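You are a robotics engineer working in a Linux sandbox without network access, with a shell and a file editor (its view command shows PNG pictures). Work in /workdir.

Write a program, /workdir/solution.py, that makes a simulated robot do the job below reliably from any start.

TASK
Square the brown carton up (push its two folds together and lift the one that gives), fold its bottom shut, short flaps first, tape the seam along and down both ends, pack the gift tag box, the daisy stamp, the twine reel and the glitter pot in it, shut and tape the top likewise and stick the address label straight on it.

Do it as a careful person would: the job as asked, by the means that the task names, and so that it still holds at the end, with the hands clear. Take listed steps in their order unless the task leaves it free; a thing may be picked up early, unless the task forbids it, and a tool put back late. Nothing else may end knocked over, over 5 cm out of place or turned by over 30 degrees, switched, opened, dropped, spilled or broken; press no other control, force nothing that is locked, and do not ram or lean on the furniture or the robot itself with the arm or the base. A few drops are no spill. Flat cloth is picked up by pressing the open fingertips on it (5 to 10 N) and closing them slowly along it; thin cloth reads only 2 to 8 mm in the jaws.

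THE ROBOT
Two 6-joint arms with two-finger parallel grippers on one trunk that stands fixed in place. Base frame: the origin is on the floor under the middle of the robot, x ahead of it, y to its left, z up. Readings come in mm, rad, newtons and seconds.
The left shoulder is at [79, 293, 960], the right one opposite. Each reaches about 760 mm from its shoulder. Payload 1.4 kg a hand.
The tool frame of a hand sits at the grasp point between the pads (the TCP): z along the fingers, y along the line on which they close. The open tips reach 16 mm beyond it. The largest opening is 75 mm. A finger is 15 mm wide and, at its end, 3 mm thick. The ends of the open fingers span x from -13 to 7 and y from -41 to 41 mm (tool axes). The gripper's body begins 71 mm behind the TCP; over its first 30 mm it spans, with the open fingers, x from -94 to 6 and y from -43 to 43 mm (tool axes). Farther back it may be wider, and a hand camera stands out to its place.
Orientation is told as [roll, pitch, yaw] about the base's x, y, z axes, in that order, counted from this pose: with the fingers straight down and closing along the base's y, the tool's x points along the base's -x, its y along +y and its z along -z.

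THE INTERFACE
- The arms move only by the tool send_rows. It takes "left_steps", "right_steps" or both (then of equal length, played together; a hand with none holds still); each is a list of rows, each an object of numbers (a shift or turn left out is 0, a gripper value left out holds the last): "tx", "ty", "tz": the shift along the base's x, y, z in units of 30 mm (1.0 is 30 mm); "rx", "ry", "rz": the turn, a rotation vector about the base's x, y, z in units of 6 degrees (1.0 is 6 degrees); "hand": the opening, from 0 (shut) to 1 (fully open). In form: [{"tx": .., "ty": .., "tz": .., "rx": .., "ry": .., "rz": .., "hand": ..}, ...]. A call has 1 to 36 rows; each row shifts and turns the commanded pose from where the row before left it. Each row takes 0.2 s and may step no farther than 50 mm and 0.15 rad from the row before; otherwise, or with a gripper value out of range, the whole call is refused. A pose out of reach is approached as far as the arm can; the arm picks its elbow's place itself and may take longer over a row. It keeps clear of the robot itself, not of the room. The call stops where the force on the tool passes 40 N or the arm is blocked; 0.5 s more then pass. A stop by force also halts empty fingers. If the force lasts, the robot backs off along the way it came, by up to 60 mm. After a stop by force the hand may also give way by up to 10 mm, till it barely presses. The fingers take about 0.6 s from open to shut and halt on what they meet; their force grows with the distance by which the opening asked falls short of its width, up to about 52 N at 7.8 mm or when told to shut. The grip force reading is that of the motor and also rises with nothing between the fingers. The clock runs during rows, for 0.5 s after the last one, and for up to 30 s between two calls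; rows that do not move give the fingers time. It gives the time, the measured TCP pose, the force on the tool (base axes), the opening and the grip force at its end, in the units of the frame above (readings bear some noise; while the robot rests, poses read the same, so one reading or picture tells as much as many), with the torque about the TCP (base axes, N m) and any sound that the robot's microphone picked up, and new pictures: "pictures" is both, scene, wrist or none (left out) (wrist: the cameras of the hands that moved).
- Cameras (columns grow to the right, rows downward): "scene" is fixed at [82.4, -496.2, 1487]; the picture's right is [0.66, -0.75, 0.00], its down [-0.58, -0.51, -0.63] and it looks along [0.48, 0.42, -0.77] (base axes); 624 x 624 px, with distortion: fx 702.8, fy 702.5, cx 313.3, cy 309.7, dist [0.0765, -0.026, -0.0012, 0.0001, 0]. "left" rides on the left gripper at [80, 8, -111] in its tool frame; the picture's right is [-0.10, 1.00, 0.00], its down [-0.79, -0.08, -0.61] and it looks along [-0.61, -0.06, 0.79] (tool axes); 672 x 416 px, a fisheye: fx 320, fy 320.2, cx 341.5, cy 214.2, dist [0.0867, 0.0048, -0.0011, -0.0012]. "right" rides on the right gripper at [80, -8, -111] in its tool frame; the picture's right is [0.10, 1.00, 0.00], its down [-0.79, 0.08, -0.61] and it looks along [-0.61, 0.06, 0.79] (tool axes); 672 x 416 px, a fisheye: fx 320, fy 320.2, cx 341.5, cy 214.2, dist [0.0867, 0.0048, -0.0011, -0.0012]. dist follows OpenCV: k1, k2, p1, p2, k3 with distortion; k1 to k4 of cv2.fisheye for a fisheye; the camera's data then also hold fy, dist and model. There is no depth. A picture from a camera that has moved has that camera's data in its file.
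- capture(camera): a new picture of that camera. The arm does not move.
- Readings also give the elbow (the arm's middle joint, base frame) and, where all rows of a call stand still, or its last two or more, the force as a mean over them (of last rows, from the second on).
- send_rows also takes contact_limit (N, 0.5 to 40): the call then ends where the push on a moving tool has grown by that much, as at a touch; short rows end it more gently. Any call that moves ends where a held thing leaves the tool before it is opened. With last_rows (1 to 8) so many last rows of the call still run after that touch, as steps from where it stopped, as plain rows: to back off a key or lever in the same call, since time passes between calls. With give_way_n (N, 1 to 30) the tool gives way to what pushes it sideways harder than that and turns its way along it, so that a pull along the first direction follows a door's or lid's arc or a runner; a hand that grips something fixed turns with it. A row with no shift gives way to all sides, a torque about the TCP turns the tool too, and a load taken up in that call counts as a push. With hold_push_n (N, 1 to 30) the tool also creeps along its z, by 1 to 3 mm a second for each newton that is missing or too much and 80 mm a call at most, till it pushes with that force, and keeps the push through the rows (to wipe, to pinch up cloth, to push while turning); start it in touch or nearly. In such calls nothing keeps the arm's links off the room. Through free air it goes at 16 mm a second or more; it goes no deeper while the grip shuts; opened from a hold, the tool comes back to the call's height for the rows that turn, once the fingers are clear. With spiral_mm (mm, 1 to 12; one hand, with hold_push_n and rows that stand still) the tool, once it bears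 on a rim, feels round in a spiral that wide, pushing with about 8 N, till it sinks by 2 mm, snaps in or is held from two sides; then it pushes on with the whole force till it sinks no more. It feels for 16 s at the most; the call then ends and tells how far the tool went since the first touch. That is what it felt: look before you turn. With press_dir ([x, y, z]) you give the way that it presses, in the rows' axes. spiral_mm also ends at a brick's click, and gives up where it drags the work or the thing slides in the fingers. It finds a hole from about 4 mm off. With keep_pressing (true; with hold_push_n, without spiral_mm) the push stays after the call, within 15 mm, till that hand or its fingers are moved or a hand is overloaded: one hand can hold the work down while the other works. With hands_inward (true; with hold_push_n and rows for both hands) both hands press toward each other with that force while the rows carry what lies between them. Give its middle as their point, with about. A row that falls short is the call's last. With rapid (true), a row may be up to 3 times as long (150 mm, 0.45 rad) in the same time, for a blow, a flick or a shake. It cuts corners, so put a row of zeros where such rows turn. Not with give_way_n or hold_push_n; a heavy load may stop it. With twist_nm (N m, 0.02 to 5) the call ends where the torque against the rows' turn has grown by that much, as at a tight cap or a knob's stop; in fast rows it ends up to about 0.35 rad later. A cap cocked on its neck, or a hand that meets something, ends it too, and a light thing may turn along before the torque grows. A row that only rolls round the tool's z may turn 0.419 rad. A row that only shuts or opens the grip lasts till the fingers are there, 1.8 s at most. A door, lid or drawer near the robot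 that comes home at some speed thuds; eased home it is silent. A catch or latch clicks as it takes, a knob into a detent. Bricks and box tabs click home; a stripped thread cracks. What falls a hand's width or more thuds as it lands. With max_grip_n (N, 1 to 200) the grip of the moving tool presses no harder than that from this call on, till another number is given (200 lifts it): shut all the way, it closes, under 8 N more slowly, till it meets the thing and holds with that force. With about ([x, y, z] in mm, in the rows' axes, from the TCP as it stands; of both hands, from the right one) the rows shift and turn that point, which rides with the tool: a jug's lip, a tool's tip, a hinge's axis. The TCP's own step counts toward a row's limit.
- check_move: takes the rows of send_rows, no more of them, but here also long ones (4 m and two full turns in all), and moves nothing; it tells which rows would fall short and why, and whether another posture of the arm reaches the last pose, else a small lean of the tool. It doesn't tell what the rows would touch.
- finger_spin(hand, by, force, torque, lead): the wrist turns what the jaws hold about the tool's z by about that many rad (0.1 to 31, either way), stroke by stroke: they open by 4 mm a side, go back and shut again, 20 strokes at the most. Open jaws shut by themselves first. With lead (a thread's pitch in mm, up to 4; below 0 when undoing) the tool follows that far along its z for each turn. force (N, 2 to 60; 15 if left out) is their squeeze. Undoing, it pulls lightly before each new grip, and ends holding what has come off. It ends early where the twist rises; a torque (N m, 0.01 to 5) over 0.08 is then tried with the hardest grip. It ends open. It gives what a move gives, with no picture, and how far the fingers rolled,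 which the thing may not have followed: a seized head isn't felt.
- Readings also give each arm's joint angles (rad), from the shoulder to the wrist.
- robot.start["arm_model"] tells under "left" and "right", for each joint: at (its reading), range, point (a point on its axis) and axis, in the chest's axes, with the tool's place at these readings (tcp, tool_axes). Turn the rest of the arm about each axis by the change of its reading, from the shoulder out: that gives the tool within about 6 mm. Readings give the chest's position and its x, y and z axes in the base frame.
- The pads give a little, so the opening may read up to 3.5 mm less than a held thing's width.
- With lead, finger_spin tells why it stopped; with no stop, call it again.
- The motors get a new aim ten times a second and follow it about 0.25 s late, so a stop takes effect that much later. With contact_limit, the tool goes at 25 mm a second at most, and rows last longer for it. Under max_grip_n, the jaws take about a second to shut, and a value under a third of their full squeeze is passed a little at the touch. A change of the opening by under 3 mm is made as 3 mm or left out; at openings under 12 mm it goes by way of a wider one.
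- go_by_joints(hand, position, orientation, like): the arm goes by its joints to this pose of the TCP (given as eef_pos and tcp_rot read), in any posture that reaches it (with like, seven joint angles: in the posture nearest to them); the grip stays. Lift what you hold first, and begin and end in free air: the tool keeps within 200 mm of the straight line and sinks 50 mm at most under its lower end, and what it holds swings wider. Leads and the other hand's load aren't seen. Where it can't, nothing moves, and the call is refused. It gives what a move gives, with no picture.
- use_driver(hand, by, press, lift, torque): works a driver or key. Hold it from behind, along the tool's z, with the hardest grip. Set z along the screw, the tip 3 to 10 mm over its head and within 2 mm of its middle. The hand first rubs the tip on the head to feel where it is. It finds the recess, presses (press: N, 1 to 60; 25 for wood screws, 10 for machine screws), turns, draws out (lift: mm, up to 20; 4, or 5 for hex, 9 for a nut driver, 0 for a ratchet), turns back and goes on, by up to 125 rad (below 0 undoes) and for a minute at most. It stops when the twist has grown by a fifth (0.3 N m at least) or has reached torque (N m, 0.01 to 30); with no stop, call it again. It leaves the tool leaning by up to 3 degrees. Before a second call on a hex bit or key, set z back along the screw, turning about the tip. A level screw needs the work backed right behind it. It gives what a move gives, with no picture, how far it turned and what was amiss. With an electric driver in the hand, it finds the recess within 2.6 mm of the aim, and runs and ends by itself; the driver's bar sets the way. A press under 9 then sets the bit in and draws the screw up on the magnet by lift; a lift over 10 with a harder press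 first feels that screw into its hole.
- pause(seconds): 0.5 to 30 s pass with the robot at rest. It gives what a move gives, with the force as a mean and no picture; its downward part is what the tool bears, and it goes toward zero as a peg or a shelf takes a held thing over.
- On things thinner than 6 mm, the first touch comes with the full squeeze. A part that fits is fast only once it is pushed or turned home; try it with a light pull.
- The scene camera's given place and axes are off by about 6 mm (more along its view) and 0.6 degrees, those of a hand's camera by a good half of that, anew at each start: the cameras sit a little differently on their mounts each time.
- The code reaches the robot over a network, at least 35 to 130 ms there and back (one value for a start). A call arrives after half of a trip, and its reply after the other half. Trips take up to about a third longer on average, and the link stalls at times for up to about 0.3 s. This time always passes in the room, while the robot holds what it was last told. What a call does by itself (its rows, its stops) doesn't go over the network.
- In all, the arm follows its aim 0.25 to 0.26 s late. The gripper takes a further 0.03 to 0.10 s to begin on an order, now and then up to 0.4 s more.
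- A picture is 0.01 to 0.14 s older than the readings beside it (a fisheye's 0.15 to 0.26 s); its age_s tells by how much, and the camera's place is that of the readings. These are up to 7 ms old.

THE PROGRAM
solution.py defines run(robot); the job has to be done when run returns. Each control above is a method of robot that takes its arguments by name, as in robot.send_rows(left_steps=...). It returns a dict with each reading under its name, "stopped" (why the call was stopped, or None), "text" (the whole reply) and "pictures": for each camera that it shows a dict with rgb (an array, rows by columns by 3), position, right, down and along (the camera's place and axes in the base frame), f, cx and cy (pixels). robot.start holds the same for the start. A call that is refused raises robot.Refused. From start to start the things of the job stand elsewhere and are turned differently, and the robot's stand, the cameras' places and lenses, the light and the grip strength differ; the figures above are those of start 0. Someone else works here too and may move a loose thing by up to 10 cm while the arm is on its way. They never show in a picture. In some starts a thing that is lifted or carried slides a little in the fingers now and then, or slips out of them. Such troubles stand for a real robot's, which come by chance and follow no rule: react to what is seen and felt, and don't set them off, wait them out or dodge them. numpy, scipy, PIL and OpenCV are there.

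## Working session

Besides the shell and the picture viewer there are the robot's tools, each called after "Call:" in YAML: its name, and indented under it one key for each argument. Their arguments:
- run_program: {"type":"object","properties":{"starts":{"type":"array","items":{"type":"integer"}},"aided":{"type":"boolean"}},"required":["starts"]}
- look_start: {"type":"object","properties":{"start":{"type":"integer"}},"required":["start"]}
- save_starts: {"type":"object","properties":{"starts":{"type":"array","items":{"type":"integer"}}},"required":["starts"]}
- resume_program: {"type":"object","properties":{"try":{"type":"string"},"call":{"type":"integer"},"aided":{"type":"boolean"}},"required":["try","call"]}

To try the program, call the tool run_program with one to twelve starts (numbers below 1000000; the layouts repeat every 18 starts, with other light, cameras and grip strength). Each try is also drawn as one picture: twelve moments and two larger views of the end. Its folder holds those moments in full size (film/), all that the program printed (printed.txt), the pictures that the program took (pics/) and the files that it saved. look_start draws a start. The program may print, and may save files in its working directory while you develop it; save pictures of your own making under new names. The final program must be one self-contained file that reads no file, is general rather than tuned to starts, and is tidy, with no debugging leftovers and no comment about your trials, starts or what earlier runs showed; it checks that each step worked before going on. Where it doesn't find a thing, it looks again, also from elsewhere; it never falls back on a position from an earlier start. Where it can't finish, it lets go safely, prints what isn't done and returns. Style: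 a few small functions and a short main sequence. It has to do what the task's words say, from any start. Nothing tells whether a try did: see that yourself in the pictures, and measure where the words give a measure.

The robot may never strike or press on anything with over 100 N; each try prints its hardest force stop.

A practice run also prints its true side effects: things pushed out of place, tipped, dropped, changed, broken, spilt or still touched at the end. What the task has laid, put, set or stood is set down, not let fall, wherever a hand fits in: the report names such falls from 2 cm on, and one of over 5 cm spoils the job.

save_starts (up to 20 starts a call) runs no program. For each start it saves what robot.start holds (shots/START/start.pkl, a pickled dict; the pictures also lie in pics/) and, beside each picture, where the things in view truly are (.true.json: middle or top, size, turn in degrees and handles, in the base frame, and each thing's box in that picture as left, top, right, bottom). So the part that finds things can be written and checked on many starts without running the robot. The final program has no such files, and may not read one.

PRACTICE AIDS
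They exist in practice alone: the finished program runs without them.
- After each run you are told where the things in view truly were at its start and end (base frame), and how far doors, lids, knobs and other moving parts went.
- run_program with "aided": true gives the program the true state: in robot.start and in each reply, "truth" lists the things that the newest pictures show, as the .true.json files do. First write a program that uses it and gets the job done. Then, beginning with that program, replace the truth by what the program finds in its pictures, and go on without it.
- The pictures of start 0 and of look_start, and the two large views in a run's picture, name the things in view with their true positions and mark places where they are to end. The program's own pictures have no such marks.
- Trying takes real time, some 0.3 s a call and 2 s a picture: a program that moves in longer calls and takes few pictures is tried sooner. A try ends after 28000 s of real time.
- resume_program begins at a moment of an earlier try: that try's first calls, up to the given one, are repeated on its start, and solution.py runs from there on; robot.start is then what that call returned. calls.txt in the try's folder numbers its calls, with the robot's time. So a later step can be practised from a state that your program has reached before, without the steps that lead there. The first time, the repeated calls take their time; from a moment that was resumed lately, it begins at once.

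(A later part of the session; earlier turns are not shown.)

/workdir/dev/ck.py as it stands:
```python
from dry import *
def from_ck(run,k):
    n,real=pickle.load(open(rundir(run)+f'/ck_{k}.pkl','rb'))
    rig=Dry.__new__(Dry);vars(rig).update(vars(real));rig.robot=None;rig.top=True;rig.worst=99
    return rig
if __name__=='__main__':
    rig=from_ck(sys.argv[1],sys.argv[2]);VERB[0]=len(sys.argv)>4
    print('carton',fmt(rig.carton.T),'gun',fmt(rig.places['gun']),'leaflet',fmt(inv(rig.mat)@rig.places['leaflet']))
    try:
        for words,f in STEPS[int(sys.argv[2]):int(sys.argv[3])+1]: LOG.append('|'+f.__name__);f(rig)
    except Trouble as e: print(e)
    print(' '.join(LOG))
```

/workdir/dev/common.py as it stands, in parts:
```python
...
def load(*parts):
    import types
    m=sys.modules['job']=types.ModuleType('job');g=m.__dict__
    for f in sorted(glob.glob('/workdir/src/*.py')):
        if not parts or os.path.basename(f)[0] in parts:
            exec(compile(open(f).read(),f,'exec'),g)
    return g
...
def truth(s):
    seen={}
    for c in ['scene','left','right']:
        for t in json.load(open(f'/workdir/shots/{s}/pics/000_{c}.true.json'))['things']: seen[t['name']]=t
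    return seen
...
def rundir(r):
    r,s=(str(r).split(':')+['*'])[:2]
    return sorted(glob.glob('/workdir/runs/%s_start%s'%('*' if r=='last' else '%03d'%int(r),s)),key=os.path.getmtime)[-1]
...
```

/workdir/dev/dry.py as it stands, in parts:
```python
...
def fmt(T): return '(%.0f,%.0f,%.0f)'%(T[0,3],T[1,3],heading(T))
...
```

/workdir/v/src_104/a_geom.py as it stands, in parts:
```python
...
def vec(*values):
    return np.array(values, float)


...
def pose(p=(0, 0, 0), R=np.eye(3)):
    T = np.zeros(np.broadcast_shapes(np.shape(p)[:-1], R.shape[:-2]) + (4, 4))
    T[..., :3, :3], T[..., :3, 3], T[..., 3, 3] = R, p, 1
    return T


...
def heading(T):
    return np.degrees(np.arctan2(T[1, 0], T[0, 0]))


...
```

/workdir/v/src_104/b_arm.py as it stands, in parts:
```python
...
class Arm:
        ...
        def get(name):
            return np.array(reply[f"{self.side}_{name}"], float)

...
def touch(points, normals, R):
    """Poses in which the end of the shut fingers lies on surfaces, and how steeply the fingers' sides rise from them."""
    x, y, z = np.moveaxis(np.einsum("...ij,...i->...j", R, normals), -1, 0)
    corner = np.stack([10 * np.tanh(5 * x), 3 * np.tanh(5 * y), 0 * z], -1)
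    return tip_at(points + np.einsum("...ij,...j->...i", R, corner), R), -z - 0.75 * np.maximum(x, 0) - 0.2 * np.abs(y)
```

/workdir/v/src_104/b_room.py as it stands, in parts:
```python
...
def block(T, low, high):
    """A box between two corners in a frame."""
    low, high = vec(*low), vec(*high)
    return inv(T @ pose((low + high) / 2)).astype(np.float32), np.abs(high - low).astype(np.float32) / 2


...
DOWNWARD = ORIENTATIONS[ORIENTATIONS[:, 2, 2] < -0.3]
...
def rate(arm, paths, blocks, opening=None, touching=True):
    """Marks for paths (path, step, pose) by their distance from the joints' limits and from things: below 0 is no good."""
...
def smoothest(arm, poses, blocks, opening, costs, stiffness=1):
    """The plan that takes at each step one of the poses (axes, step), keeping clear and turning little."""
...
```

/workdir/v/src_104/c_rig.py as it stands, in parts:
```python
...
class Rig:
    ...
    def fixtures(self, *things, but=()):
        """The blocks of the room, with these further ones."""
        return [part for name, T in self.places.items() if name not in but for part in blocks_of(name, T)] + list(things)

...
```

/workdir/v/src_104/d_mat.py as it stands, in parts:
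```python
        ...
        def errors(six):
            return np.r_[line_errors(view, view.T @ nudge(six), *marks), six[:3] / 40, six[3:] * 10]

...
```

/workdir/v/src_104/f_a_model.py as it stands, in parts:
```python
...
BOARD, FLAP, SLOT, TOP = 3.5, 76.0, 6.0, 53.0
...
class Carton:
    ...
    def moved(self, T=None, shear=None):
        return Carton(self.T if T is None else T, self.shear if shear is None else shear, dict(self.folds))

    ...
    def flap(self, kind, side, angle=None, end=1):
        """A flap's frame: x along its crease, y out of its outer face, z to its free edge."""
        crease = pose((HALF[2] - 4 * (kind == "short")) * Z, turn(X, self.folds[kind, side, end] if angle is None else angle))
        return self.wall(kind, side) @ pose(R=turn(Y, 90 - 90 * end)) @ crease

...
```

```bash
cd /workdir; awk '/===== fold the bottom.s long/{f=1} f' runs/104_start103/log.txt | grep -v "CHECKP\|approach\| [lr] \[\|  fit" | cut -c1-200 | sed 's/np.int64//g' | head -40; sed -n 284,300p runs/104_start103/trace.txt | cut -c1-220; cat src/e_find.py | sed -n '/^def find/,$p'; cd dev; python3 sheet.py 104:103 275-330 0,0,624,624 400 4
```

```text
[250] ===== fold the bottom's long flaps
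[251] located [410.3 128.3 867. ] shear -4.0 moved [0.1 0. ] err [-3.3 -4.8  1. ] 0.0 tilt 90 flaps [88. 88.  0.  0.] rb93 bb-6 lb85 lw87
[251] rehearsed trial [1] 1.4
[251] plan right 100.9 7.7 fold_longs/shift/hold
[260] pinched [2.5]
[266] located [417.8 109.8 867. ] shear -1.2 moved [7.7 1. ] err [-3.  -9.2  1. ] -1.2 tilt 90 flaps [88. 88.  0.  0.] rb93 bb-6 lb85 lw87
[266] plan left 104.2 10.6 fold_longs/shift/hold
[274] pinched [2.5]
[280] located [432.4  94.5 867. ] shear -0.6 moved [5.5 2.1] err [-3.5 -7.1  1. ] -1.3 tilt 90 flaps [88. 88.  0.  0.] lb85 bb-6 rb93 lw87
[281] plan right 82.4 1.4 fold_longs/ready_gun/swing_gun/take_gun/reach_for/way_to
[284] find gun scene score 0.13 moved [171.2   4.8] err [-160.7  -77. ] 4.5
[286] find gun scene score 0.65 moved [0.2 0.1]
[286] plan right 82.5 1.4 fold_longs/ready_gun/swing_gun/take_gun/reach_for/way_to
[292] find gun scene score 0.13 moved [168.1   0.7] err [-156.3  -79.7] 0.4
[297] gun width 25.0 11.999999999999991
[298] STOPPED stopped in row 4 (right hand): the held thing left the tool; the commanded pose is now the measured one fold_longs/ready_gun/swing_gun
[298] TROUBLE a hand was stopped: stopped in row 4 (right hand): the held thing left the tool; the commanded pose is now the measured one persist/fold_longs/ready_gun/swing_gun/go/expect
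[299]     [411.  29. 866.] -17.0 90 lb85 bb-6 rb93 lw87 trouble
[307] located [432.4  95.  867. ] shear -0.8 moved [0.5 0.3] err [-3.3 -6.6  1. ] -1.1 tilt 90 flaps [88. 88.  0.  0.] bb-6 lb85 lw87
[307] rehearsed trial [0] 0.9
[307] plan left 105.0 11.0 fold_longs/shift/hold
[315] pinched [2.5]
[321] located [452.5  64.9 867. ] shear -0.4 moved [4.3 1.5] err [-2.7 -8.   1. ] -2.0 tilt 90 flaps [88. 88.  0.  0.] bb-3 lb85 rb93 lw87
[322] plan right 87.1 0.9 fold_longs/ready_gun/swing_gun/take_gun/reach_for/way_to
[325] find gun scene score 0.00 moved [145.9  30. ]
[327] find gun scene score 0.62 moved [45.9  9.3]
[327] plan right -5.3 -3.5 fold_longs/ready_gun/swing_gun/take_gun/reach_for/way_to
[327] TROUBLE the right hand cannot get at its work persist/fold_longs/ready_gun/swing_gun/take_gun/reach_for/way_to/choose/adopt
[328]     [426.   2. 866.] -20.0 90 bb-3 lb85 rb93 lw87 trouble
[335] located [452.6  65.  867. ] shear -0.5 moved [0.1 0.1] err [-2.6 -7.9  1. ] -1.9 tilt 90 flaps [88. 88.  0.  0.] bb-3 lb85 lw87
[335] TROUBLE there is no place where the hands can do the work persist/fold_longs/rehearsed/rehearsed
[336]     [426.   2. 866.] -20.0 90 bb-3 lb85 lw87 trouble
[343] located [452.5  65.  867. ] shear -0.4 moved [0.1 0. ] err [-2.6 -8.   1. ] -1.9 tilt 90 flaps [88. 88.  0.  0.] bb-3 lb85 lw87
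[343] TROUBLE there is no place where the hands can do the work persist/fold_longs/rehearsed/rehearsed
[344]     [426.   2. 866.] -20.0 90 bb-3 lb85 lw87 trouble
[351] located [452.6  64.9 867. ] shear -0.4 moved [0.1 0. ] err [-2.6 -8.1  1. ] -1.9 tilt 90 flaps [88. 88.  0.  0.] bb-3 lb85 lw87
[351] TROUBLE there is no place where the hands can do the work persist/fold_longs/rehearsed/rehearsed
[352]     [426.   2. 866.] -20.0 90 bb-3 lb85 lw87 trouble
284 t=622.5 capture [('camera', 'scene')] fold_longs/ready_gun/swing_gun/take_gun/reach_for/find/look stopped=None  
285 t=632.8 send_rows [('right_steps', 36)] fold_longs/ready_gun/swing_gun/take_gun/reach_for/rest/travel stopped=None R [59.1, -528.8, 1034.2] F[-0.7, -1.6, 3.0] w59.6 
286 t=632.8 capture [('camera', 'scene')] fold_longs/ready_gun/swing_gun/take_gun/reach_for/seek/find/look stopped=None  
287 t=641.6 send_rows [('right_steps', 36)] fold_longs/ready_gun/swing_gun/take_gun/reach_for/travel stopped=None R [685.2, -151.4, 869.2] F[-8.5, -0.7, 0.9] w59.6 
288 t=642.4 send_rows [('right_steps', 1)] fold_longs/ready_gun/swing_gun/take_gun/reach_for/travel/move stopped=None R [686.4, -154.2, 869.6] F[3.8, 0.9, 1.3] w59.6 
289 t=643.1 send_rows [('right_steps', 1)] fold_longs/ready_gun/swing_gun/take_gun/reach_for/travel/move stopped=None R [683.4, -152.6, 865.2] F[4.4, 0.4, 0.0] w59.6 
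290 t=643.9 send_rows [('right_steps', 1)] fold_longs/ready_gun/swing_gun/take_gun/reach_for/travel/move stopped=None R [684.7, -154.3, 866.4] F[0.9, 1.3, -0.8] w59.6 
291 t=644.7 send_rows [('right_steps', 1)] fold_longs/ready_gun/swing_gun/take_gun/reach_for/travel/move stopped=None R [684.4, -152.7, 866.7] F[5.4, 0.4, -0.7] w59.6 
292 t=644.7 capture [('camera', 'scene')] fold_longs/ready_gun/swing_gun/take_gun/reach_for/find/look stopped=None  
293 t=648.8 send_rows [('right_steps', 7)] fold_longs/ready_gun/swing_gun/take_gun/move stopped=None R [726.4, -120.9, 785.1] F[-12.5, -2.8, 2.0] w59.6 
294 t=649.5 send_rows [('right_steps', 1)] fold_longs/ready_gun/swing_gun/take_gun/move stopped=None R [727.9, -120.6, 785.2] F[-8.8, -2.5, 2.2] w59.6 
295 t=650.3 send_rows [('right_steps', 1)] fold_longs/ready_gun/swing_gun/take_gun/move stopped=None R [727.9, -121.9, 784.1] F[-1.0, -0.5, 0.2] w59.6 
296 t=651.1 send_rows [('right_steps', 1)] fold_longs/ready_gun/swing_gun/take_gun/move stopped=None R [725.7, -119.8, 776.8] F[2.1, 0.1, -0.2] w59.6 
297 t=655.2 send_rows [('right_steps', 7), ('max_grip_n', 6)] fold_longs/ready_gun/swing_gun/take_gun/grip stopped=None R [722.6, -116.5, 772.7] F[9.1, 1.2, -0.2] w25.0 
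298 t=657.4 send_rows [('right_steps', 9)] fold_longs/ready_gun/swing_gun stopped=stopped in row 4 (right hand): the held thing left the tool; the commanded pose is now the measured one R [703.0, -140.1, 774.4] F[-12.2, 
299 t=657.4 capture [('camera', 'scene')] troubled/snap/look stopped=None  
300 t=658.9 send_rows [('left_steps', 3), ('max_grip_n', 200)] withdraw/grip stopped=None L [341.7, 40.1, 1030.6] F[0.0, 0.4, 0.1] w60.7 
def find_leaflet(view, mat):
    """The frame of the leaning leaflet, at its lower edge."""
    xs, ys = np.arange(90, 300, 2.0), np.arange(-120, 160, 5.0)
    white = view.rectify(coloured(view, saturations=(0, 0.22), values=(0.4, 1)).astype(np.float32), mat, xs, ys)
    edge = xs[np.argmax(cv2.blur(white, (5, 1)) > 0.7, axis=1)] - 3
    slope, place = stats.siegelslopes(edge, ys)
    return mat @ flat_pose(place, 0, -np.degrees(np.arctan(slope)), 0) @ pose(-10 * X, turn(Y, 42))


def find(rig, name, arm=None, reach=150):
    """Looks for a thing near where it was thought to be, with the scene camera or a hand's. Tells whether it was seen."""
    if rig.robot is None:
        return True
    view = rig.look(arm)
    place, score = spot(view, name, rig.places[name], reach)
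    noted(rig, name, view, place, score)
    seen = score > (0.38 if within(place, rig.places[name], 22, 10) else 0.48)
    if seen:
        rig.places[name] = place
    return seen


def reach_for(rig, arm, name, way_to, opening):
    """Brings the open hand over a thing, looks from there and follows it if it has been moved. Returns the way down to it."""
    rig.grip({arm: opening})
    for again in range(4):
        place = rig.places[name]
        way = way_to(place)
        rig.travel(arm, way[0], within=2)
        high = apply(way[0], (80, 0, -111))[2] > TABLE + 120
        if not (high and find(rig, name, arm, 110) or find(rig, name) or again):
            rig.rest(arm)
            seek(rig, name)
        elif within(place, rig.places[name], 10, 8):
            return rig.places[name] @ inv(place) @ way
    raise Trouble(f"the {name} does not stay in one place")


def set_free(rig, arm, opening, away):
    """Opens the hand on a thing that it has set down, notes its place and draws back."""
    name, place = arm.load, arm.goal @ inv(arm.grip)
    arm.unload()
    rig.go({arm: [arm.goal]})
    rig.grip({arm: opening}, max_grip_n=200)
    rig.move({arm: away}, speed=15, within=6)
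    rig.places[name] = flat_pose(*place[:2, 3], heading(place), TABLE + (29 if name == "gun" else 2))


def put_back(rig, arm):
    """Sets the thing in a hand down where it was taken."""
    rig.travel(arm, above(arm, arm.taken_at, 30), speed=25)
    rig.move({arm: arm.taken_at}, speed=6)
    set_free(rig, arm, min(arm.width / 75 + 0.35, 1), above(arm, arm.taken_at, 50))
/workdir/runs/104_start103 10
```

View /workdir/v/a.png

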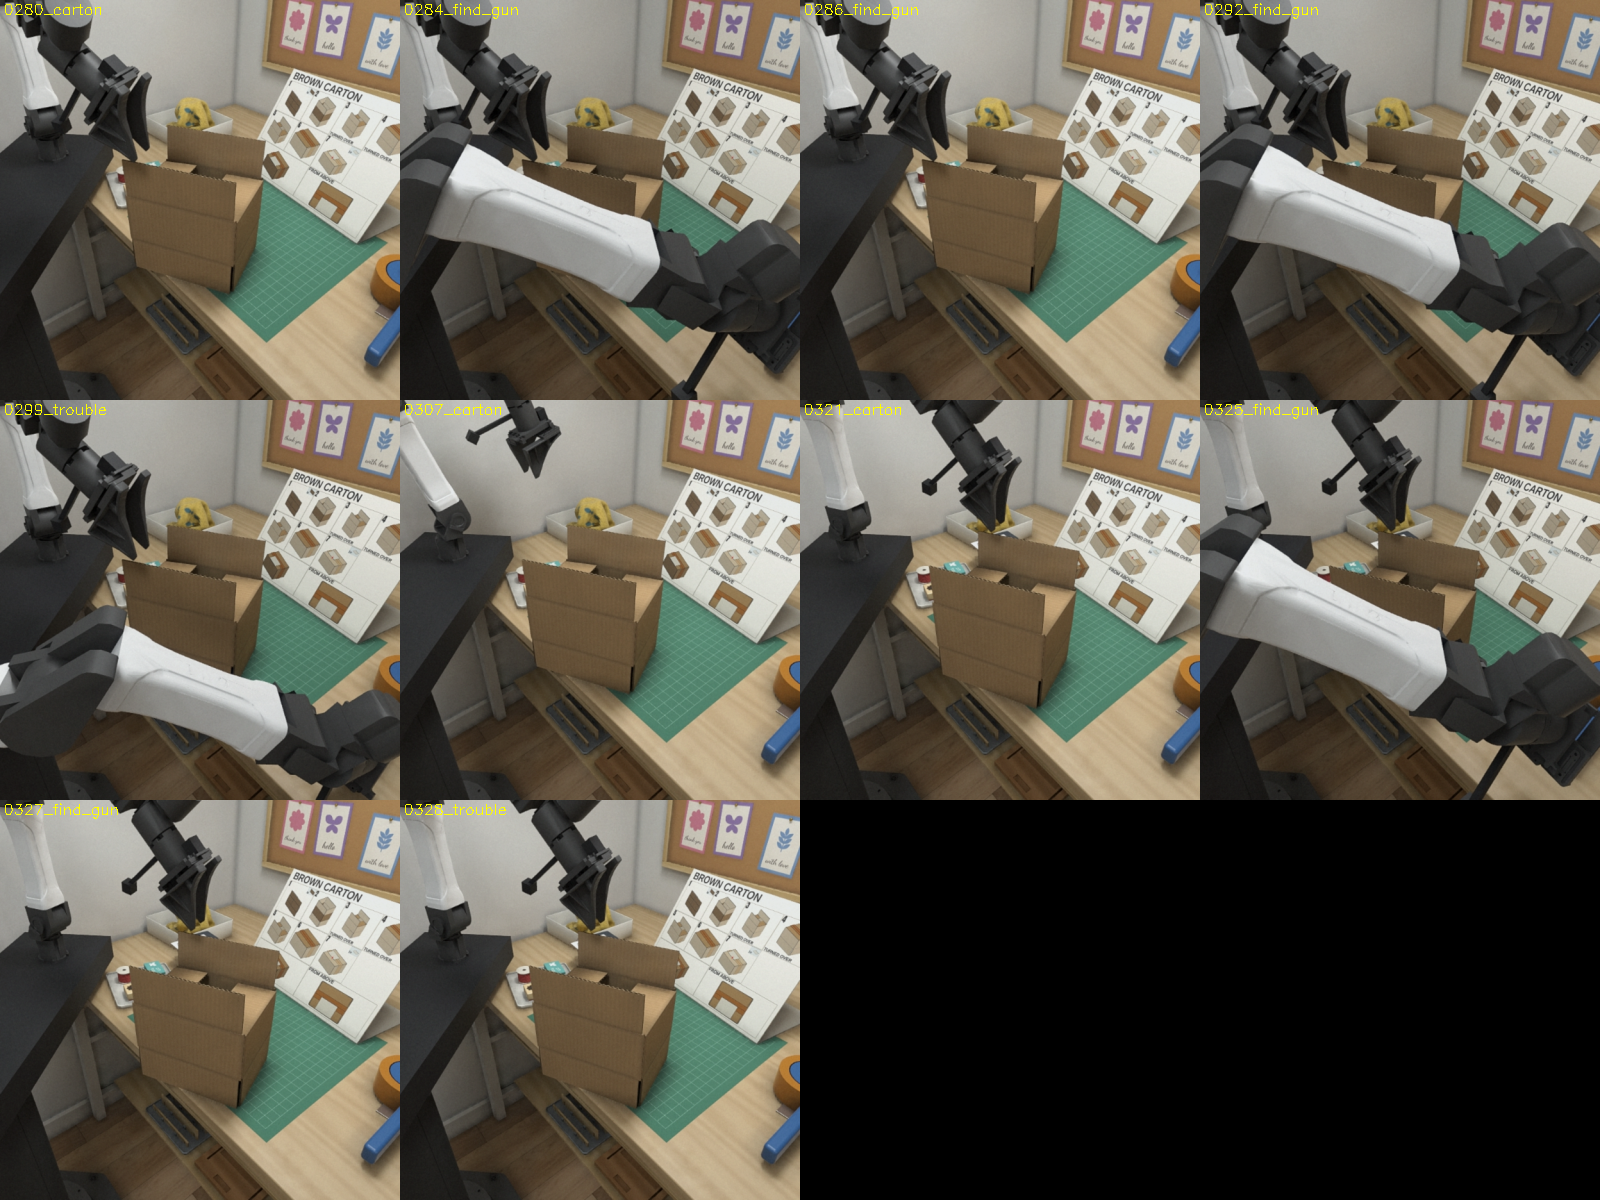

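```bash
cd /workdir/dev; cat > t3.py <<'E'
from common import *
g=load();globals().update({k:v for k,v in g.items() if k[:2]!='__'})
def rd(f):
    o=open(f,'rb')
    while True:
        try: yield pickle.load(o)
        except EOFError: return
for r in ('104:103','104:95','104:104'):
    d=rundir(r);print(r)
    last=None
    for n,t,T in rd(d+'/truth.pkl'):
        for x in T:
            if 'gun' in x['name'] and (last is None or np.abs(np.array(x['centre'])-last).max()>1):
                last=np.array(x['centre']);print('  ',n,x['centre'],x['yaw'],x.get('tilt'),[ (k,v) for k,v in x.items() if 'handle' in k][:1])
    rig=pickle.load(open(d+'/ck_6.pkl','rb'))[1]
    print('  gun',rig.places['gun'][:3,3],heading(rig.places['gun']),'errors R',np.degrees(rig.right.errors[:6]),rig.right.errors[6:9],rig.right.errors[12:15],'L',np.degrees(rig.left.errors[:6]),rig.left.errors[12:15])
E
python3 t3.py; grep -n "swing_gun" ../runs/104_start95/trace.txt | sed -n '1,200p' | grep -v "travel\|look" | cut -c1-200 | sed 's/fold_longs.ready_gun.//; s/stopped=None//' | head -40; tail -22 ../runs/104_start95/log.txt | grep -v fit | cut -c1-200
```

```text
104:103
   38 [813.0, -3.0, 769.0] 49.0 0 [('handles', [[765.0, -85.0, 769.0]])]
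   297 [817.0, -3.0, 769.0] 46.0 0 [('handles', [[764.0, -82.0, 769.0]])]
  gun [810.07 -13.47 769.  ] 48.7153510490401 errors R [-0.21 -0.23  0.15  2.12 -0.95 -0.77] [ 1.04 -2.21  3.34] [ 5.25 -4.64 -0.76] L [-0.14 -0.72  0.44 -0.01  0.84  0.02] [-0.91 -8.2  -1.8 ]
104:95
   38 [809.0, -24.0, 769.0] 46.0 0 [('handles', [[757.0, -104.0, 769.0]])]
   320 [813.0, -26.0, 769.0] 45.0 0 [('handles', [[759.0, -104.0, 769.0]])]
   321 [778.0, -31.0, 769.0] 35.0 0 [('handles', [[711.0, -99.0, 769.0]])]
   322 [681.0, -28.0, 769.0] 15.0 0 [('handles', [[595.0, -68.0, 769.0]])]
   346 [682.0, -54.0, 771.0] 14.0 1 [('handles', [[596.0, -94.0, 772.0]])]
   347 [689.0, -107.0, 773.0] 16.0 1 [('handles', [[603.0, -148.0, 773.0]])]
   349 [686.0, -108.0, 770.0] 16.0 0 [('handles', [[601.0, -150.0, 771.0]])]
   368 [687.0, -111.0, 769.0] 16.0 0 [('handles', [[602.0, -153.0, 769.0]])]
   369 [674.0, -96.0, 770.0] 22.0 1 [('handles', [[594.0, -147.0, 771.0]])]
   370 [647.0, -65.0, 770.0] 35.0 0 [('handles', [[580.0, -132.0, 770.0]])]
   432 [665.0, -49.0, 782.0] 28.0 0 [('handles', [[590.0, -108.0, 782.0]])]
   433 [689.0, -19.0, 771.0] 16.0 1 [('handles', [[604.0, -61.0, 771.0]])]
   436 [688.0, -19.0, 769.0] 16.0 0 [('handles', [[603.0, -62.0, 769.0]])]
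   455 [690.0, -22.0, 769.0] 15.0 0 [('handles', [[604.0, -63.0, 769.0]])]
   456 [689.0, -53.0, 775.0] 15.0 1 [('handles', [[603.0, -93.0, 777.0]])]
   457 [689.0, -105.0, 774.0] 16.0 1 [('handles', [[604.0, -147.0, 774.0]])]
   459 [687.0, -106.0, 771.0] 16.0 1 [('handles', [[602.0, -149.0, 772.0]])]
   460 [686.0, -107.0, 769.0] 16.0 0 [('handles', [[601.0, -150.0, 769.0]])]
   479 [674.0, -95.0, 770.0] 21.0 0 [('handles', [[592.0, -144.0, 770.0]])]
   480 [645.0, -62.0, 769.0] 35.0 0 [('handles', [[577.0, -130.0, 769.0]])]
   508 [648.0, -64.0, 769.0] 33.0 0 [('handles', [[579.0, -129.0, 769.0]])]
   509 [662.0, -53.0, 775.0] 27.0 0 [('handles', [[587.0, -111.0, 775.0]])]
   510 [691.0, -25.0, 770.0] 15.0 0 [('handles', [[605.0, -66.0, 770.0]])]
   533 [676.0, -34.0, 771.0] 15.0 1 [('handles', [[590.0, -74.0, 773.0]])]
   534 [648.0, -57.0, 770.0] 16.0 1 [('handles', [[563.0, -100.0, 771.0]])]
   553 [665.0, -75.0, 779.0] 15.0 1 [('handles', [[579.0, -116.0, 779.0]])]
   554 [689.0, -107.0, 771.0] 15.0 1 [('handles', [[603.0, -148.0, 771.0]])]
   557 [689.0, -108.0, 769.0] 16.0 0 [('handles', [[603.0, -150.0, 769.0]])]
   584 [690.0, -110.0, 769.0] 14.0 0 [('handles', [[603.0, -150.0, 769.0]])]
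   585 [675.0, -94.0, 770.0] 21.0 1 [('handles', [[593.0, -143.0, 771.0]])]
   586 [644.0, -61.0, 771.0] 34.0 0 [('handles', [[577.0, -128.0, 771.0]])]
   588 [642.0, -61.0, 769.0] 35.0 0 [('handles', [[575.0, -128.0, 769.0]])]
   606 [644.0, -62.0, 769.0] 34.0 1 [('handles', [[575.0, -129.0, 769.0]])]
   607 [653.0, -54.0, 769.0] 31.0 0 [('handles', [[581.0, -116.0, 769.0]])]
  gun [808.4  -25.68 769.  ] 47.841830279821366 errors R [ 0.29 -0.33  0.28  0.25 -0.58  0.77] [ 2.5  -1.15  0.14] [ 1.61 -3.67 -2.18] L [ 0.5  -0.96  0.05 -0.7  -1.47 -2.82] [-5.53  0.34 -2.07]
104:104
   38 [799.0, -14.0, 769.0] 45.0 0 [('handles', [[745.0, -92.0, 769.0]])]
   370 [741.0, -31.0, 769.0] 57.0 0 [('handles', [[704.0, -119.0, 769.0]])]
   371 [615.0, -74.0, 770.0] 81.0 1 [('handles', [[618.0, -169.0, 771.0]])]
  gun [797.45 -22.75 769.  ] 44.338500351368374 errors R [-0.18  0.01  0.36  3.69 -1.84 -0.87] [ 1.2  -1.06  6.99] [ 9.55  4.18 -2.15] L [-0.06 -0.67 -0.11  2.67 -1.62 -0.02] [11.26  0.24 -2.25]
311:311 t=676.4 send_rows [('right_steps', 3)] swing_gun/take_gun/reach_for/grip  R [58.6, -516.7, 1036.3] F[0.7, 0.3, -0.3] w59.6 
316:316 t=689.0 send_rows [('right_steps', 7)] swing_gun/take_gun/move  R [726.2, -145.3, 776.2] F[-14.0, -1.8, 2.4] w59.6 
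317:317 t=689.8 send_rows [('right_steps', 1)] swing_gun/take_gun/move  R [721.6, -146.2, 768.1] F[11.2, 1.1, -4.2] w59.6 
318:318 t=690.7 send_rows [('right_steps', 1)] swing_gun/take_gun/move  R [723.3, -145.5, 771.8] F[5.4, 0.3, -2.6] w59.6 
319:319 t=691.6 send_rows [('right_steps', 1)] swing_gun/take_gun/move  R [724.3, -145.2, 777.5] F[7.3, 0.0, -1.8] w59.6 
320:320 t=696.0 send_rows [('right_steps', 7), ('max_grip_n', 6)] swing_gun/take_gun/grip  R [719.9, -142.0, 774.9] F[2.3, -0.3, -0.2] w24.9 
321:321 t=698.3 send_rows [('right_steps', 8)] swing_gun  R [660.3, -132.5, 777.1] F[7.3, 0.2, -2.6] w22.1 
322:322 t=702.1 send_rows [('right_steps', 15), ('max_grip_n', 200)] swing_gun  R [534.0, -80.9, 776.2] F[1.8, -0.5, -2.9] w21.6 
323:323 t=703.0 send_rows [('right_steps', 1)] swing_gun/move  R [534.0, -80.8, 776.4] F[4.3, 1.0, -3.3] w21.6 
324:324 t=703.8 send_rows [('right_steps', 1)] swing_gun/set_free  R [533.9, -80.8, 776.4] F[3.1, 1.3, -2.6] w21.6 
325:325 t=705.7 send_rows [('right_steps', 3), ('max_grip_n', 200)] swing_gun/set_free/grip  R [533.8, -81.5, 775.9] F[0.3, 0.5, -0.7] w59.6 
326:326 t=707.6 send_rows [('right_steps', 6)] swing_gun/set_free/move  R [496.5, -87.4, 846.9] F[2.9, 1.1, -3.0] w59.6 
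329:329 t=715.8 send_rows [('right_steps', 3)] swing_gun/take_gun/reach_for/grip  R [55.2, -521.0, 1035.2] F[2.3, 0.0, -1.7] w59.6 
341:341 t=738.0 send_rows [('right_steps', 7)] swing_gun/take_gun/move  R [604.8, -66.8, 781.1] F[-8.2, -3.5, 1.0] w59.6 
342:342 t=738.8 send_rows [('right_steps', 1)] swing_gun/take_gun/move  R [607.3, -62.0, 776.3] F[-6.7, -2.4, 1.2] w59.6 
343:343 t=739.8 send_rows [('right_steps', 1)] swing_gun/take_gun/move  R [607.3, -65.4, 775.7] F[-1.7, -0.1, 0.1] w59.6 
344:344 t=740.6 send_rows [('right_steps', 1)] swing_gun/take_gun/move  R [602.8, -64.1, 772.6] F[0.5, 0.7, -0.6] w59.6 
345:345 t=742.9 send_rows [('right_steps', 7), ('max_grip_n', 200)] swing_gun/take_gun/grip  R [601.3, -63.7, 771.6] F[2.4, 1.5, -0.4] w21.8 
346:346 t=744.6 send_rows [('right_steps', 5)] swing_gun  R [604.5, -91.6, 776.5] F[7.6, 4.6, -6.9] w21.8 
347:347 t=746.6 send_rows [('right_steps', 7), ('max_grip_n', 200)] swing_gun  R [611.7, -147.0, 776.1] F[-0.9, 0.1, -2.4] w21.8 
348:348 t=747.5 send_rows [('right_steps', 1)] swing_gun/move  R [611.6, -147.1, 776.1] F[0.5, 0.1, -3.0] w21.8 
349:349 t=748.5 send_rows [('right_steps', 2)] swing_gun/set_free  R [608.1, -148.6, 771.9] F[3.1, 1.1, 0.7] w21.8 
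350:350 t=750.9 send_rows [('right_steps', 3), ('max_grip_n', 200)] swing_gun/set_free/grip  R [608.5, -149.3, 772.1] F[0.3, -0.5, -0.4] w59.9 
351:351 t=752.5 send_rows [('right_steps', 5)] swing_gun/set_free/move  R [590.3, -151.8, 841.0] F[7.5, 1.7, -3.9] w59.9 
354:354 t=763.0 send_rows [('right_steps', 3)] swing_gun/take_gun/reach_for/grip  R [56.3, -518.9, 1040.7] F[1.4, -0.5, 0.9] w59.9 
364:364 t=782.7 send_rows [('right_steps', 7)] swing_gun/take_gun/move  R [606.3, -152.3, 779.3] F[-6.7, -0.9, 2.6] w59.9 
365:365 t=783.6 send_rows [('right_steps', 1)] swing_gun/take_gun/move  R [608.8, -150.6, 774.8] F[-6.0, -0.5, 2.7] w59.9 
366:366 t=784.6 send_rows [('right_steps', 1)] swing_gun/take_gun/move  R [610.0, -150.9, 775.3] F[2.6, 0.5, -0.2] w59.9 
367:367 t=785.4 send_rows [('right_steps', 1)] swing_gun/take_gun/move  R [609.7, -153.0, 774.8] F[1.7, 1.6, 0.2] w59.9 
368:368 t=787.9 send_rows [('right_steps', 7), ('max_grip_n', 200)] swing_gun/take_gun/grip  R [609.1, -152.4, 774.0] F[1.6, 1.7, 1.5] w21.8 
369:369 t=789.3 send_rows [('right_steps', 4)] swing_gun  R [601.3, -142.1, 779.2] F[7.3, 2.5, -6.6] w21.8 
370:370 t=791.2 send_rows [('right_steps', 6), ('max_grip_n', 200)] swing_gun  R [586.7, -125.3, 776.8] F[-0.6, -0.2, -2.6] w21.8 
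371:371 t=792.1 send_rows [('right_steps', 1)] swing_gun/move  R [586.6, -125.4, 776.8] F[1.1, -0.1, -2.3] w21.8 
372:372 t=793.1 send_rows [('right_steps', 2)] swing_gun/set_free  R [585.7, -126.6, 774.8] F[-3.6, -0.3, 0.4] w21.8 
373:373 t=795.4 send_rows [('right_steps', 3), ('max_grip_n', 200)] swing_gun/set_free/grip  R [586.4, -127.9, 775.3] F[0.1, -0.5, 0.7] w59.9 
374:374 t=797.1 send_rows [('right_steps', 5)] swing_gun/set_free/move  R [561.7, -137.8, 838.7] F[4.9, 1.7, -2.1] w59.9 
420:420 t=883.2 send_rows [('right_steps', 3)] swing_gun/take_gun/reach_for/grip  R [56.6, -521.1, 1037.6] F[0.0, -1.9, 1.5] w59.9 
429:429 t=902.1 send_rows [('right_steps', 7)] swing_gun/take_gun/move  R [585.2, -127.7, 779.2] F[-6.4, -2.9, 1.7] w59.9 
430:430 t=903.0 send_rows [('right_steps', 1)] swing_gun/take_gun/move  R [585.8, -126.7, 773.9] F[-6.2, -2.0, 2.5] w59.9 
431:431 t=905.3 send_rows [('right_steps', 7), ('max_grip_n', 200)] swing_gun/take_gun/grip  R [586.0, -126.2, 774.2] F[-4.1, -1.3, 2.6] w21.8 
[549] find gun hand score 0.58 moved [5.8 0. ] err [-22.5 -10.2] -1.7
[552] gun width 21.8 1.9280850600595218e-15
[560] find gun scene score 0.50 moved [23.2  2.1]
[561] plan left -79.4 -2.6 fold_longs/fold_both_longs/press_long/sweep
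[561] TROUBLE the left hand cannot get at its work persist/fold_longs/fold_both_longs/press_long/sweep/adopt
[562]     [442.  62. 866.] -19.0 90 lb85 bb26 fb24 lw89 trouble
[569] located [464.  133.2 867. ] shear 0.5 moved [0.1 0. ] err [-2.5 -1.5  1. ] -0.1 tilt 90 flaps [88.  88.  26.9 26.9] lb85 bb26 fb24 lw89
[570] plan right 62.6 9.6 fold_longs/ready_gun/swing_gun/take_gun/reach_for/way_to
[575] find gun hand score 0.59 moved [17.8  3.1] err [-18.3  -8.9] -1.7
[575] plan right 63.0 10.0 fold_longs/ready_gun/swing_gun/take_gun/reach_for/way_to
[579] find gun hand score 0.58 moved [1.4 0.2] err [-18.3  -7.5] -1.4
[584] gun width 21.8 9.095392815783733e-16
[592] find gun scene score 0.69 moved [16.8  0. ]
[593] plan right 61.4 8.4 fold_longs/ready_gun/swing_gun/take_gun/reach_for/way_to
[597] find gun hand score 0.51 moved [18.3  1.8] err [-14.6 -14.6] -1.4
[597] plan right 62.3 9.3 fold_longs/ready_gun/swing_gun/take_gun/reach_for/way_to
[602] find gun hand score 0.52 moved [1.3 0.1] err [-15.5 -15.4] -1.4
[606] gun width 21.8 2.9045486909443735e-15
[607] STOPPED stopped in row 5 (right hand): the held thing left the tool; the commanded pose is now the measured one fold_longs/ready_gun/swing_gun
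[607] TROUBLE a hand was stopped: stopped in row 5 (right hand): the held thing left the tool; the commanded pose is now the measured one persist/fold_longs/ready_gun/swing_gun/go/expect
[608]     [442.  62. 866.] -19.0 90 rb95 fb24 trouble
```

```bash
cd /workdir/dev; cat > t4.py <<'E'
from ck import *
import copy
d=rundir(sys.argv[1]);rig=from_ck(sys.argv[1],6)
v=pickle.load(open(glob.glob(d+'/v_%04d_*.pkl'%int(sys.argv[2]))[0],'rb'))
rig.carton=v['seen'];rig.places=v['places']
print(fmt(rig.carton.T),rig.carton.folds)
c=rig.carton;arm=rig.left;side=1
first=c.folds['long',1,1]
angles=np.r_[first-4,np.linspace(first-2,90,5),70,52]
frames=c.flap('long',side,angles);stages=c.moved();stages.folds['long',side,1]=angles+2
radius=58
for along in (0,-30,30):
    points=(frames@pose(vec([along,20,radius+15],*[[along,2,radius]]*(len(angles)-2),[along,22,radius])))[:,:3,3]
    poses,slopes=touch(points,frames[:,:3,1],DOWNWARD[:,None])
    rises=-DOWNWARD[...,2]@frames[:,:3,2].T
    poses[...,:3,3]+=(np.maximum(-slopes,0)*(FLAP-radius)/np.maximum(rises,0.3))[...,None]*frames[:,:3,1]
    for nm,things in (('half',[block(c.T,(0,-400,TOP+15),(400*arm.sign,400,600))]),('none',[])):
        blocks=rig.fixtures(*stages.blocks(),*things)
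        out=[]
        for k in range(len(angles)):
            b=[(T[k] if T.ndim>2 else T,h) for T,h in blocks]
            m=rate(arm,poses[:,k:k+1],b,0)
            out.append('%d/%d/%.0f'%((m>0).sum(),((m>0)&(slopes[:,k]>0.1)).sum(),m.max()))
        costs=12*np.maximum(np.interp(angles,(40,80),(0.25,0.1))-slopes,0)
        r=smoothest(arm,poses,blocks,0,costs)
        print(along,nm,out,'%.1f %.1f'%r[:2],[np.round(c.T[:3,:3].T@T[:3,2],2) for T in r[2][[0,3,5,7]]])
E
python3 t4.py 104:104 407; python3 t4.py 104:95 410;  python3 t4.py 104:70 264
```

```text
(477,135,71) {('short', 1, 1): 88, ('short', 1, -1): 0.0, ('short', -1, 1): 111, ('short', -1, -1): 0.0, ('long', 1, 1): np.float64(26.880000000000003), ('long', 1, -1): 0.0, ('long', -1, 1): np.float64(26.880000000000003), ('long', -1, -1): 0.0}
0 half ['18/18/3', '19/19/3', '5/5/1', '4/4/1', '1/1/0', '0/0/-2', '1/1/0', '6/6/1'] -273.0 -53.6 [array([-0.8 , -0.34, -0.5 ]), array([-0.91, -0.24, -0.34]), array([-0.91, -0.24, -0.34]), array([-0.8 , -0.34, -0.5 ])]
0 none ['579/249/10', '490/287/8', '521/387/8', '506/491/8', '451/451/8', '349/349/8', '463/463/8', '569/438/11'] 90.6 7.0 [array([-0.29, -0.58, -0.77]), array([-0.29, -0.58, -0.77]), array([-0.29, -0.58, -0.77]), array([-0.29, -0.58, -0.77])]
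-30 half ['18/18/3', '18/18/3', '5/5/1', '5/5/1', '3/3/1', '0/0/-1', '3/3/1', '3/3/1'] -190.6 -52.4 [array([-0.8 , -0.34, -0.5 ]), array([-0.91, -0.24, -0.34]), array([-0.91, -0.24, -0.34]), array([-0.8 , -0.34, -0.5 ])]
-30 none ['635/264/10', '564/322/8', '598/432/8', '559/539/8', '486/485/8', '396/396/8', '510/508/8', '640/487/11'] 90.7 6.8 [array([-0.29, -0.58, -0.77]), array([-0.29, -0.58, -0.77]), array([-0.29, -0.58, -0.77]), array([-0.29, -0.58, -0.77])]
30 half ['19/19/3', '15/15/3', '8/8/1', '2/2/1', '0/0/-3', '0/0/-3', '0/0/-3', '9/9/1'] -284.6 -3.5 [array([-0.81, -0.48, -0.34]), array([-0.8 , -0.34, -0.5 ]), array([-0.8 , -0.34, -0.5 ]), array([-0.8 , -0.34, -0.5 ])]
30 none ['533/233/10', '429/258/8', '450/336/8', '421/409/8', '360/360/8', '285/285/8', '374/374/8', '493/384/11'] 90.6 7.0 [array([-0.29, -0.58, -0.77]), array([-0.29, -0.58, -0.77]), array([-0.29, -0.58, -0.77]), array([-0.29, -0.58, -0.77])]
(464,133,71) {('short', 1, 1): 88, ('short', 1, -1): 0.0, ('short', -1, 1): 88, ('short', -1, -1): 0.0, ('long', 1, 1): np.float64(26.880000000000003), ('long', 1, -1): 0.0, ('long', -1, 1): np.float64(26.880000000000003), ('long', -1, -1): 0.0}
0 half ['25/25/4', '27/27/3', '14/14/2', '6/6/2', '3/3/1', '1/1/1', '3/3/1', '16/16/2'] -82.0 -2.6 [array([-0.81, -0.48, -0.34]), array([-0.79, -0.34, -0.5 ]), array([-0.91, -0.25, -0.34]), array([-0.81, -0.48, -0.34])]
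0 none ['586/251/10', '503/297/8', '538/402/8', '515/500/8', '454/454/8', '354/354/8', '472/472/8', '577/445/11'] 90.6 7.0 [array([-0.28, -0.58, -0.77]), array([-0.28, -0.58, -0.77]), array([-0.28, -0.58, -0.77]), array([-0.28, -0.58, -0.77])]
-30 half ['26/26/4', '26/26/3', '15/15/2', '7/7/2', '6/6/2', '1/1/1', '5/5/2', '15/15/2'] -99.6 -2.6 [array([-0.79, -0.34, -0.5 ]), array([-0.91, -0.25, -0.34]), array([-0.91, -0.25, -0.34]), array([-0.81, -0.48, -0.34])]
-30 none ['646/275/10', '571/328/8', '602/433/8', '560/540/8', '494/493/8', '404/404/8', '509/507/8', '640/487/11'] 90.7 6.8 [array([-0.28, -0.58, -0.77]), array([-0.28, -0.58, -0.77]), array([-0.28, -0.58, -0.77]), array([-0.28, -0.58, -0.77])]
30 half ['28/28/4', '27/27/3', '14/14/2', '5/5/2', '1/1/0', '0/0/-0', '1/1/0', '16/16/2'] -150.8 -2.4 [array([-0.81, -0.48, -0.34]), array([-0.79, -0.34, -0.5 ]), array([-0.74, -0.19, -0.64]), array([-0.81, -0.48, -0.34])]
30 none ['540/236/10', '445/267/8', '456/343/8', '431/419/8', '384/384/8', '303/303/8', '392/392/8', '501/390/11'] 90.6 7.0 [array([-0.28, -0.58, -0.77]), array([-0.28, -0.58, -0.77]), array([-0.28, -0.58, -0.77]), array([-0.28, -0.58, -0.77])]
(460,-149,44) {('short', 1, 1): 88, ('short', 1, -1): 0.0, ('short', -1, 1): 88, ('short', -1, -1): 0.0, ('long', 1, 1): np.float64(26.880000000000003), ('long', 1, -1): 0.0, ('long', -1, 1): np.float64(26.880000000000003), ('long', -1, -1): 0.0}
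0 half ['91/69/9', '83/78/7', '64/64/7', '50/50/7', '31/31/6', '23/23/5', '36/36/6', '68/67/9'] 88.2 4.5 [array([-0.5 , -0.8 , -0.34]), array([-0.5 , -0.8 , -0.34]), array([-0.5 , -0.8 , -0.34]), array([-0.5 , -0.8 , -0.34])]
0 none ['270/95/10', '210/122/7', '223/163/7', '212/205/7', '189/189/7', '140/140/7', '197/197/7', '266/196/10'] 89.2 5.5 [array([-0.33, -0.8 , -0.5 ]), array([-0.33, -0.8 , -0.5 ]), array([-0.33, -0.8 , -0.5 ]), array([-0.33, -0.8 , -0.5 ])]
-30 half ['124/99/10', '111/104/7', '88/88/7', '65/65/7', '47/47/6', '40/40/6', '50/50/7', '91/90/9'] 88.9 4.9 [array([-0.5 , -0.8 , -0.34]), array([-0.5 , -0.8 , -0.34]), array([-0.5 , -0.8 , -0.34]), array([-0.5 , -0.8 , -0.34])]
-30 none ['359/133/10', '293/157/7', '313/216/7', '285/269/7', '247/246/7', '204/204/7', '259/258/7', '351/248/10'] 89.7 6.0 [array([-0.33, -0.8 , -0.5 ]), array([-0.33, -0.8 , -0.5 ]), array([-0.33, -0.8 , -0.5 ]), array([-0.33, -0.8 , -0.5 ])]
30 half ['66/49/8', '44/43/6', '35/35/6', '29/29/6', '18/18/6', '10/10/5', '22/22/6', '38/37/7'] 85.6 3.5 [array([-0.7 , -0.63, -0.34]), array([-0.7 , -0.63, -0.34]), array([-0.7 , -0.63, -0.34]), array([-0.7 , -0.63, -0.34])]
30 none ['201/69/9', '132/77/6', '139/102/6', '130/124/6', '108/108/6', '71/71/6', '118/118/6', '185/132/9'] 88.2 5.1 [array([-0.5 , -0.8 , -0.34]), array([-0.5 , -0.8 , -0.34]), array([-0.5 , -0.8 , -0.34]), array([-0.5 , -0.8 , -0.34])]
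```

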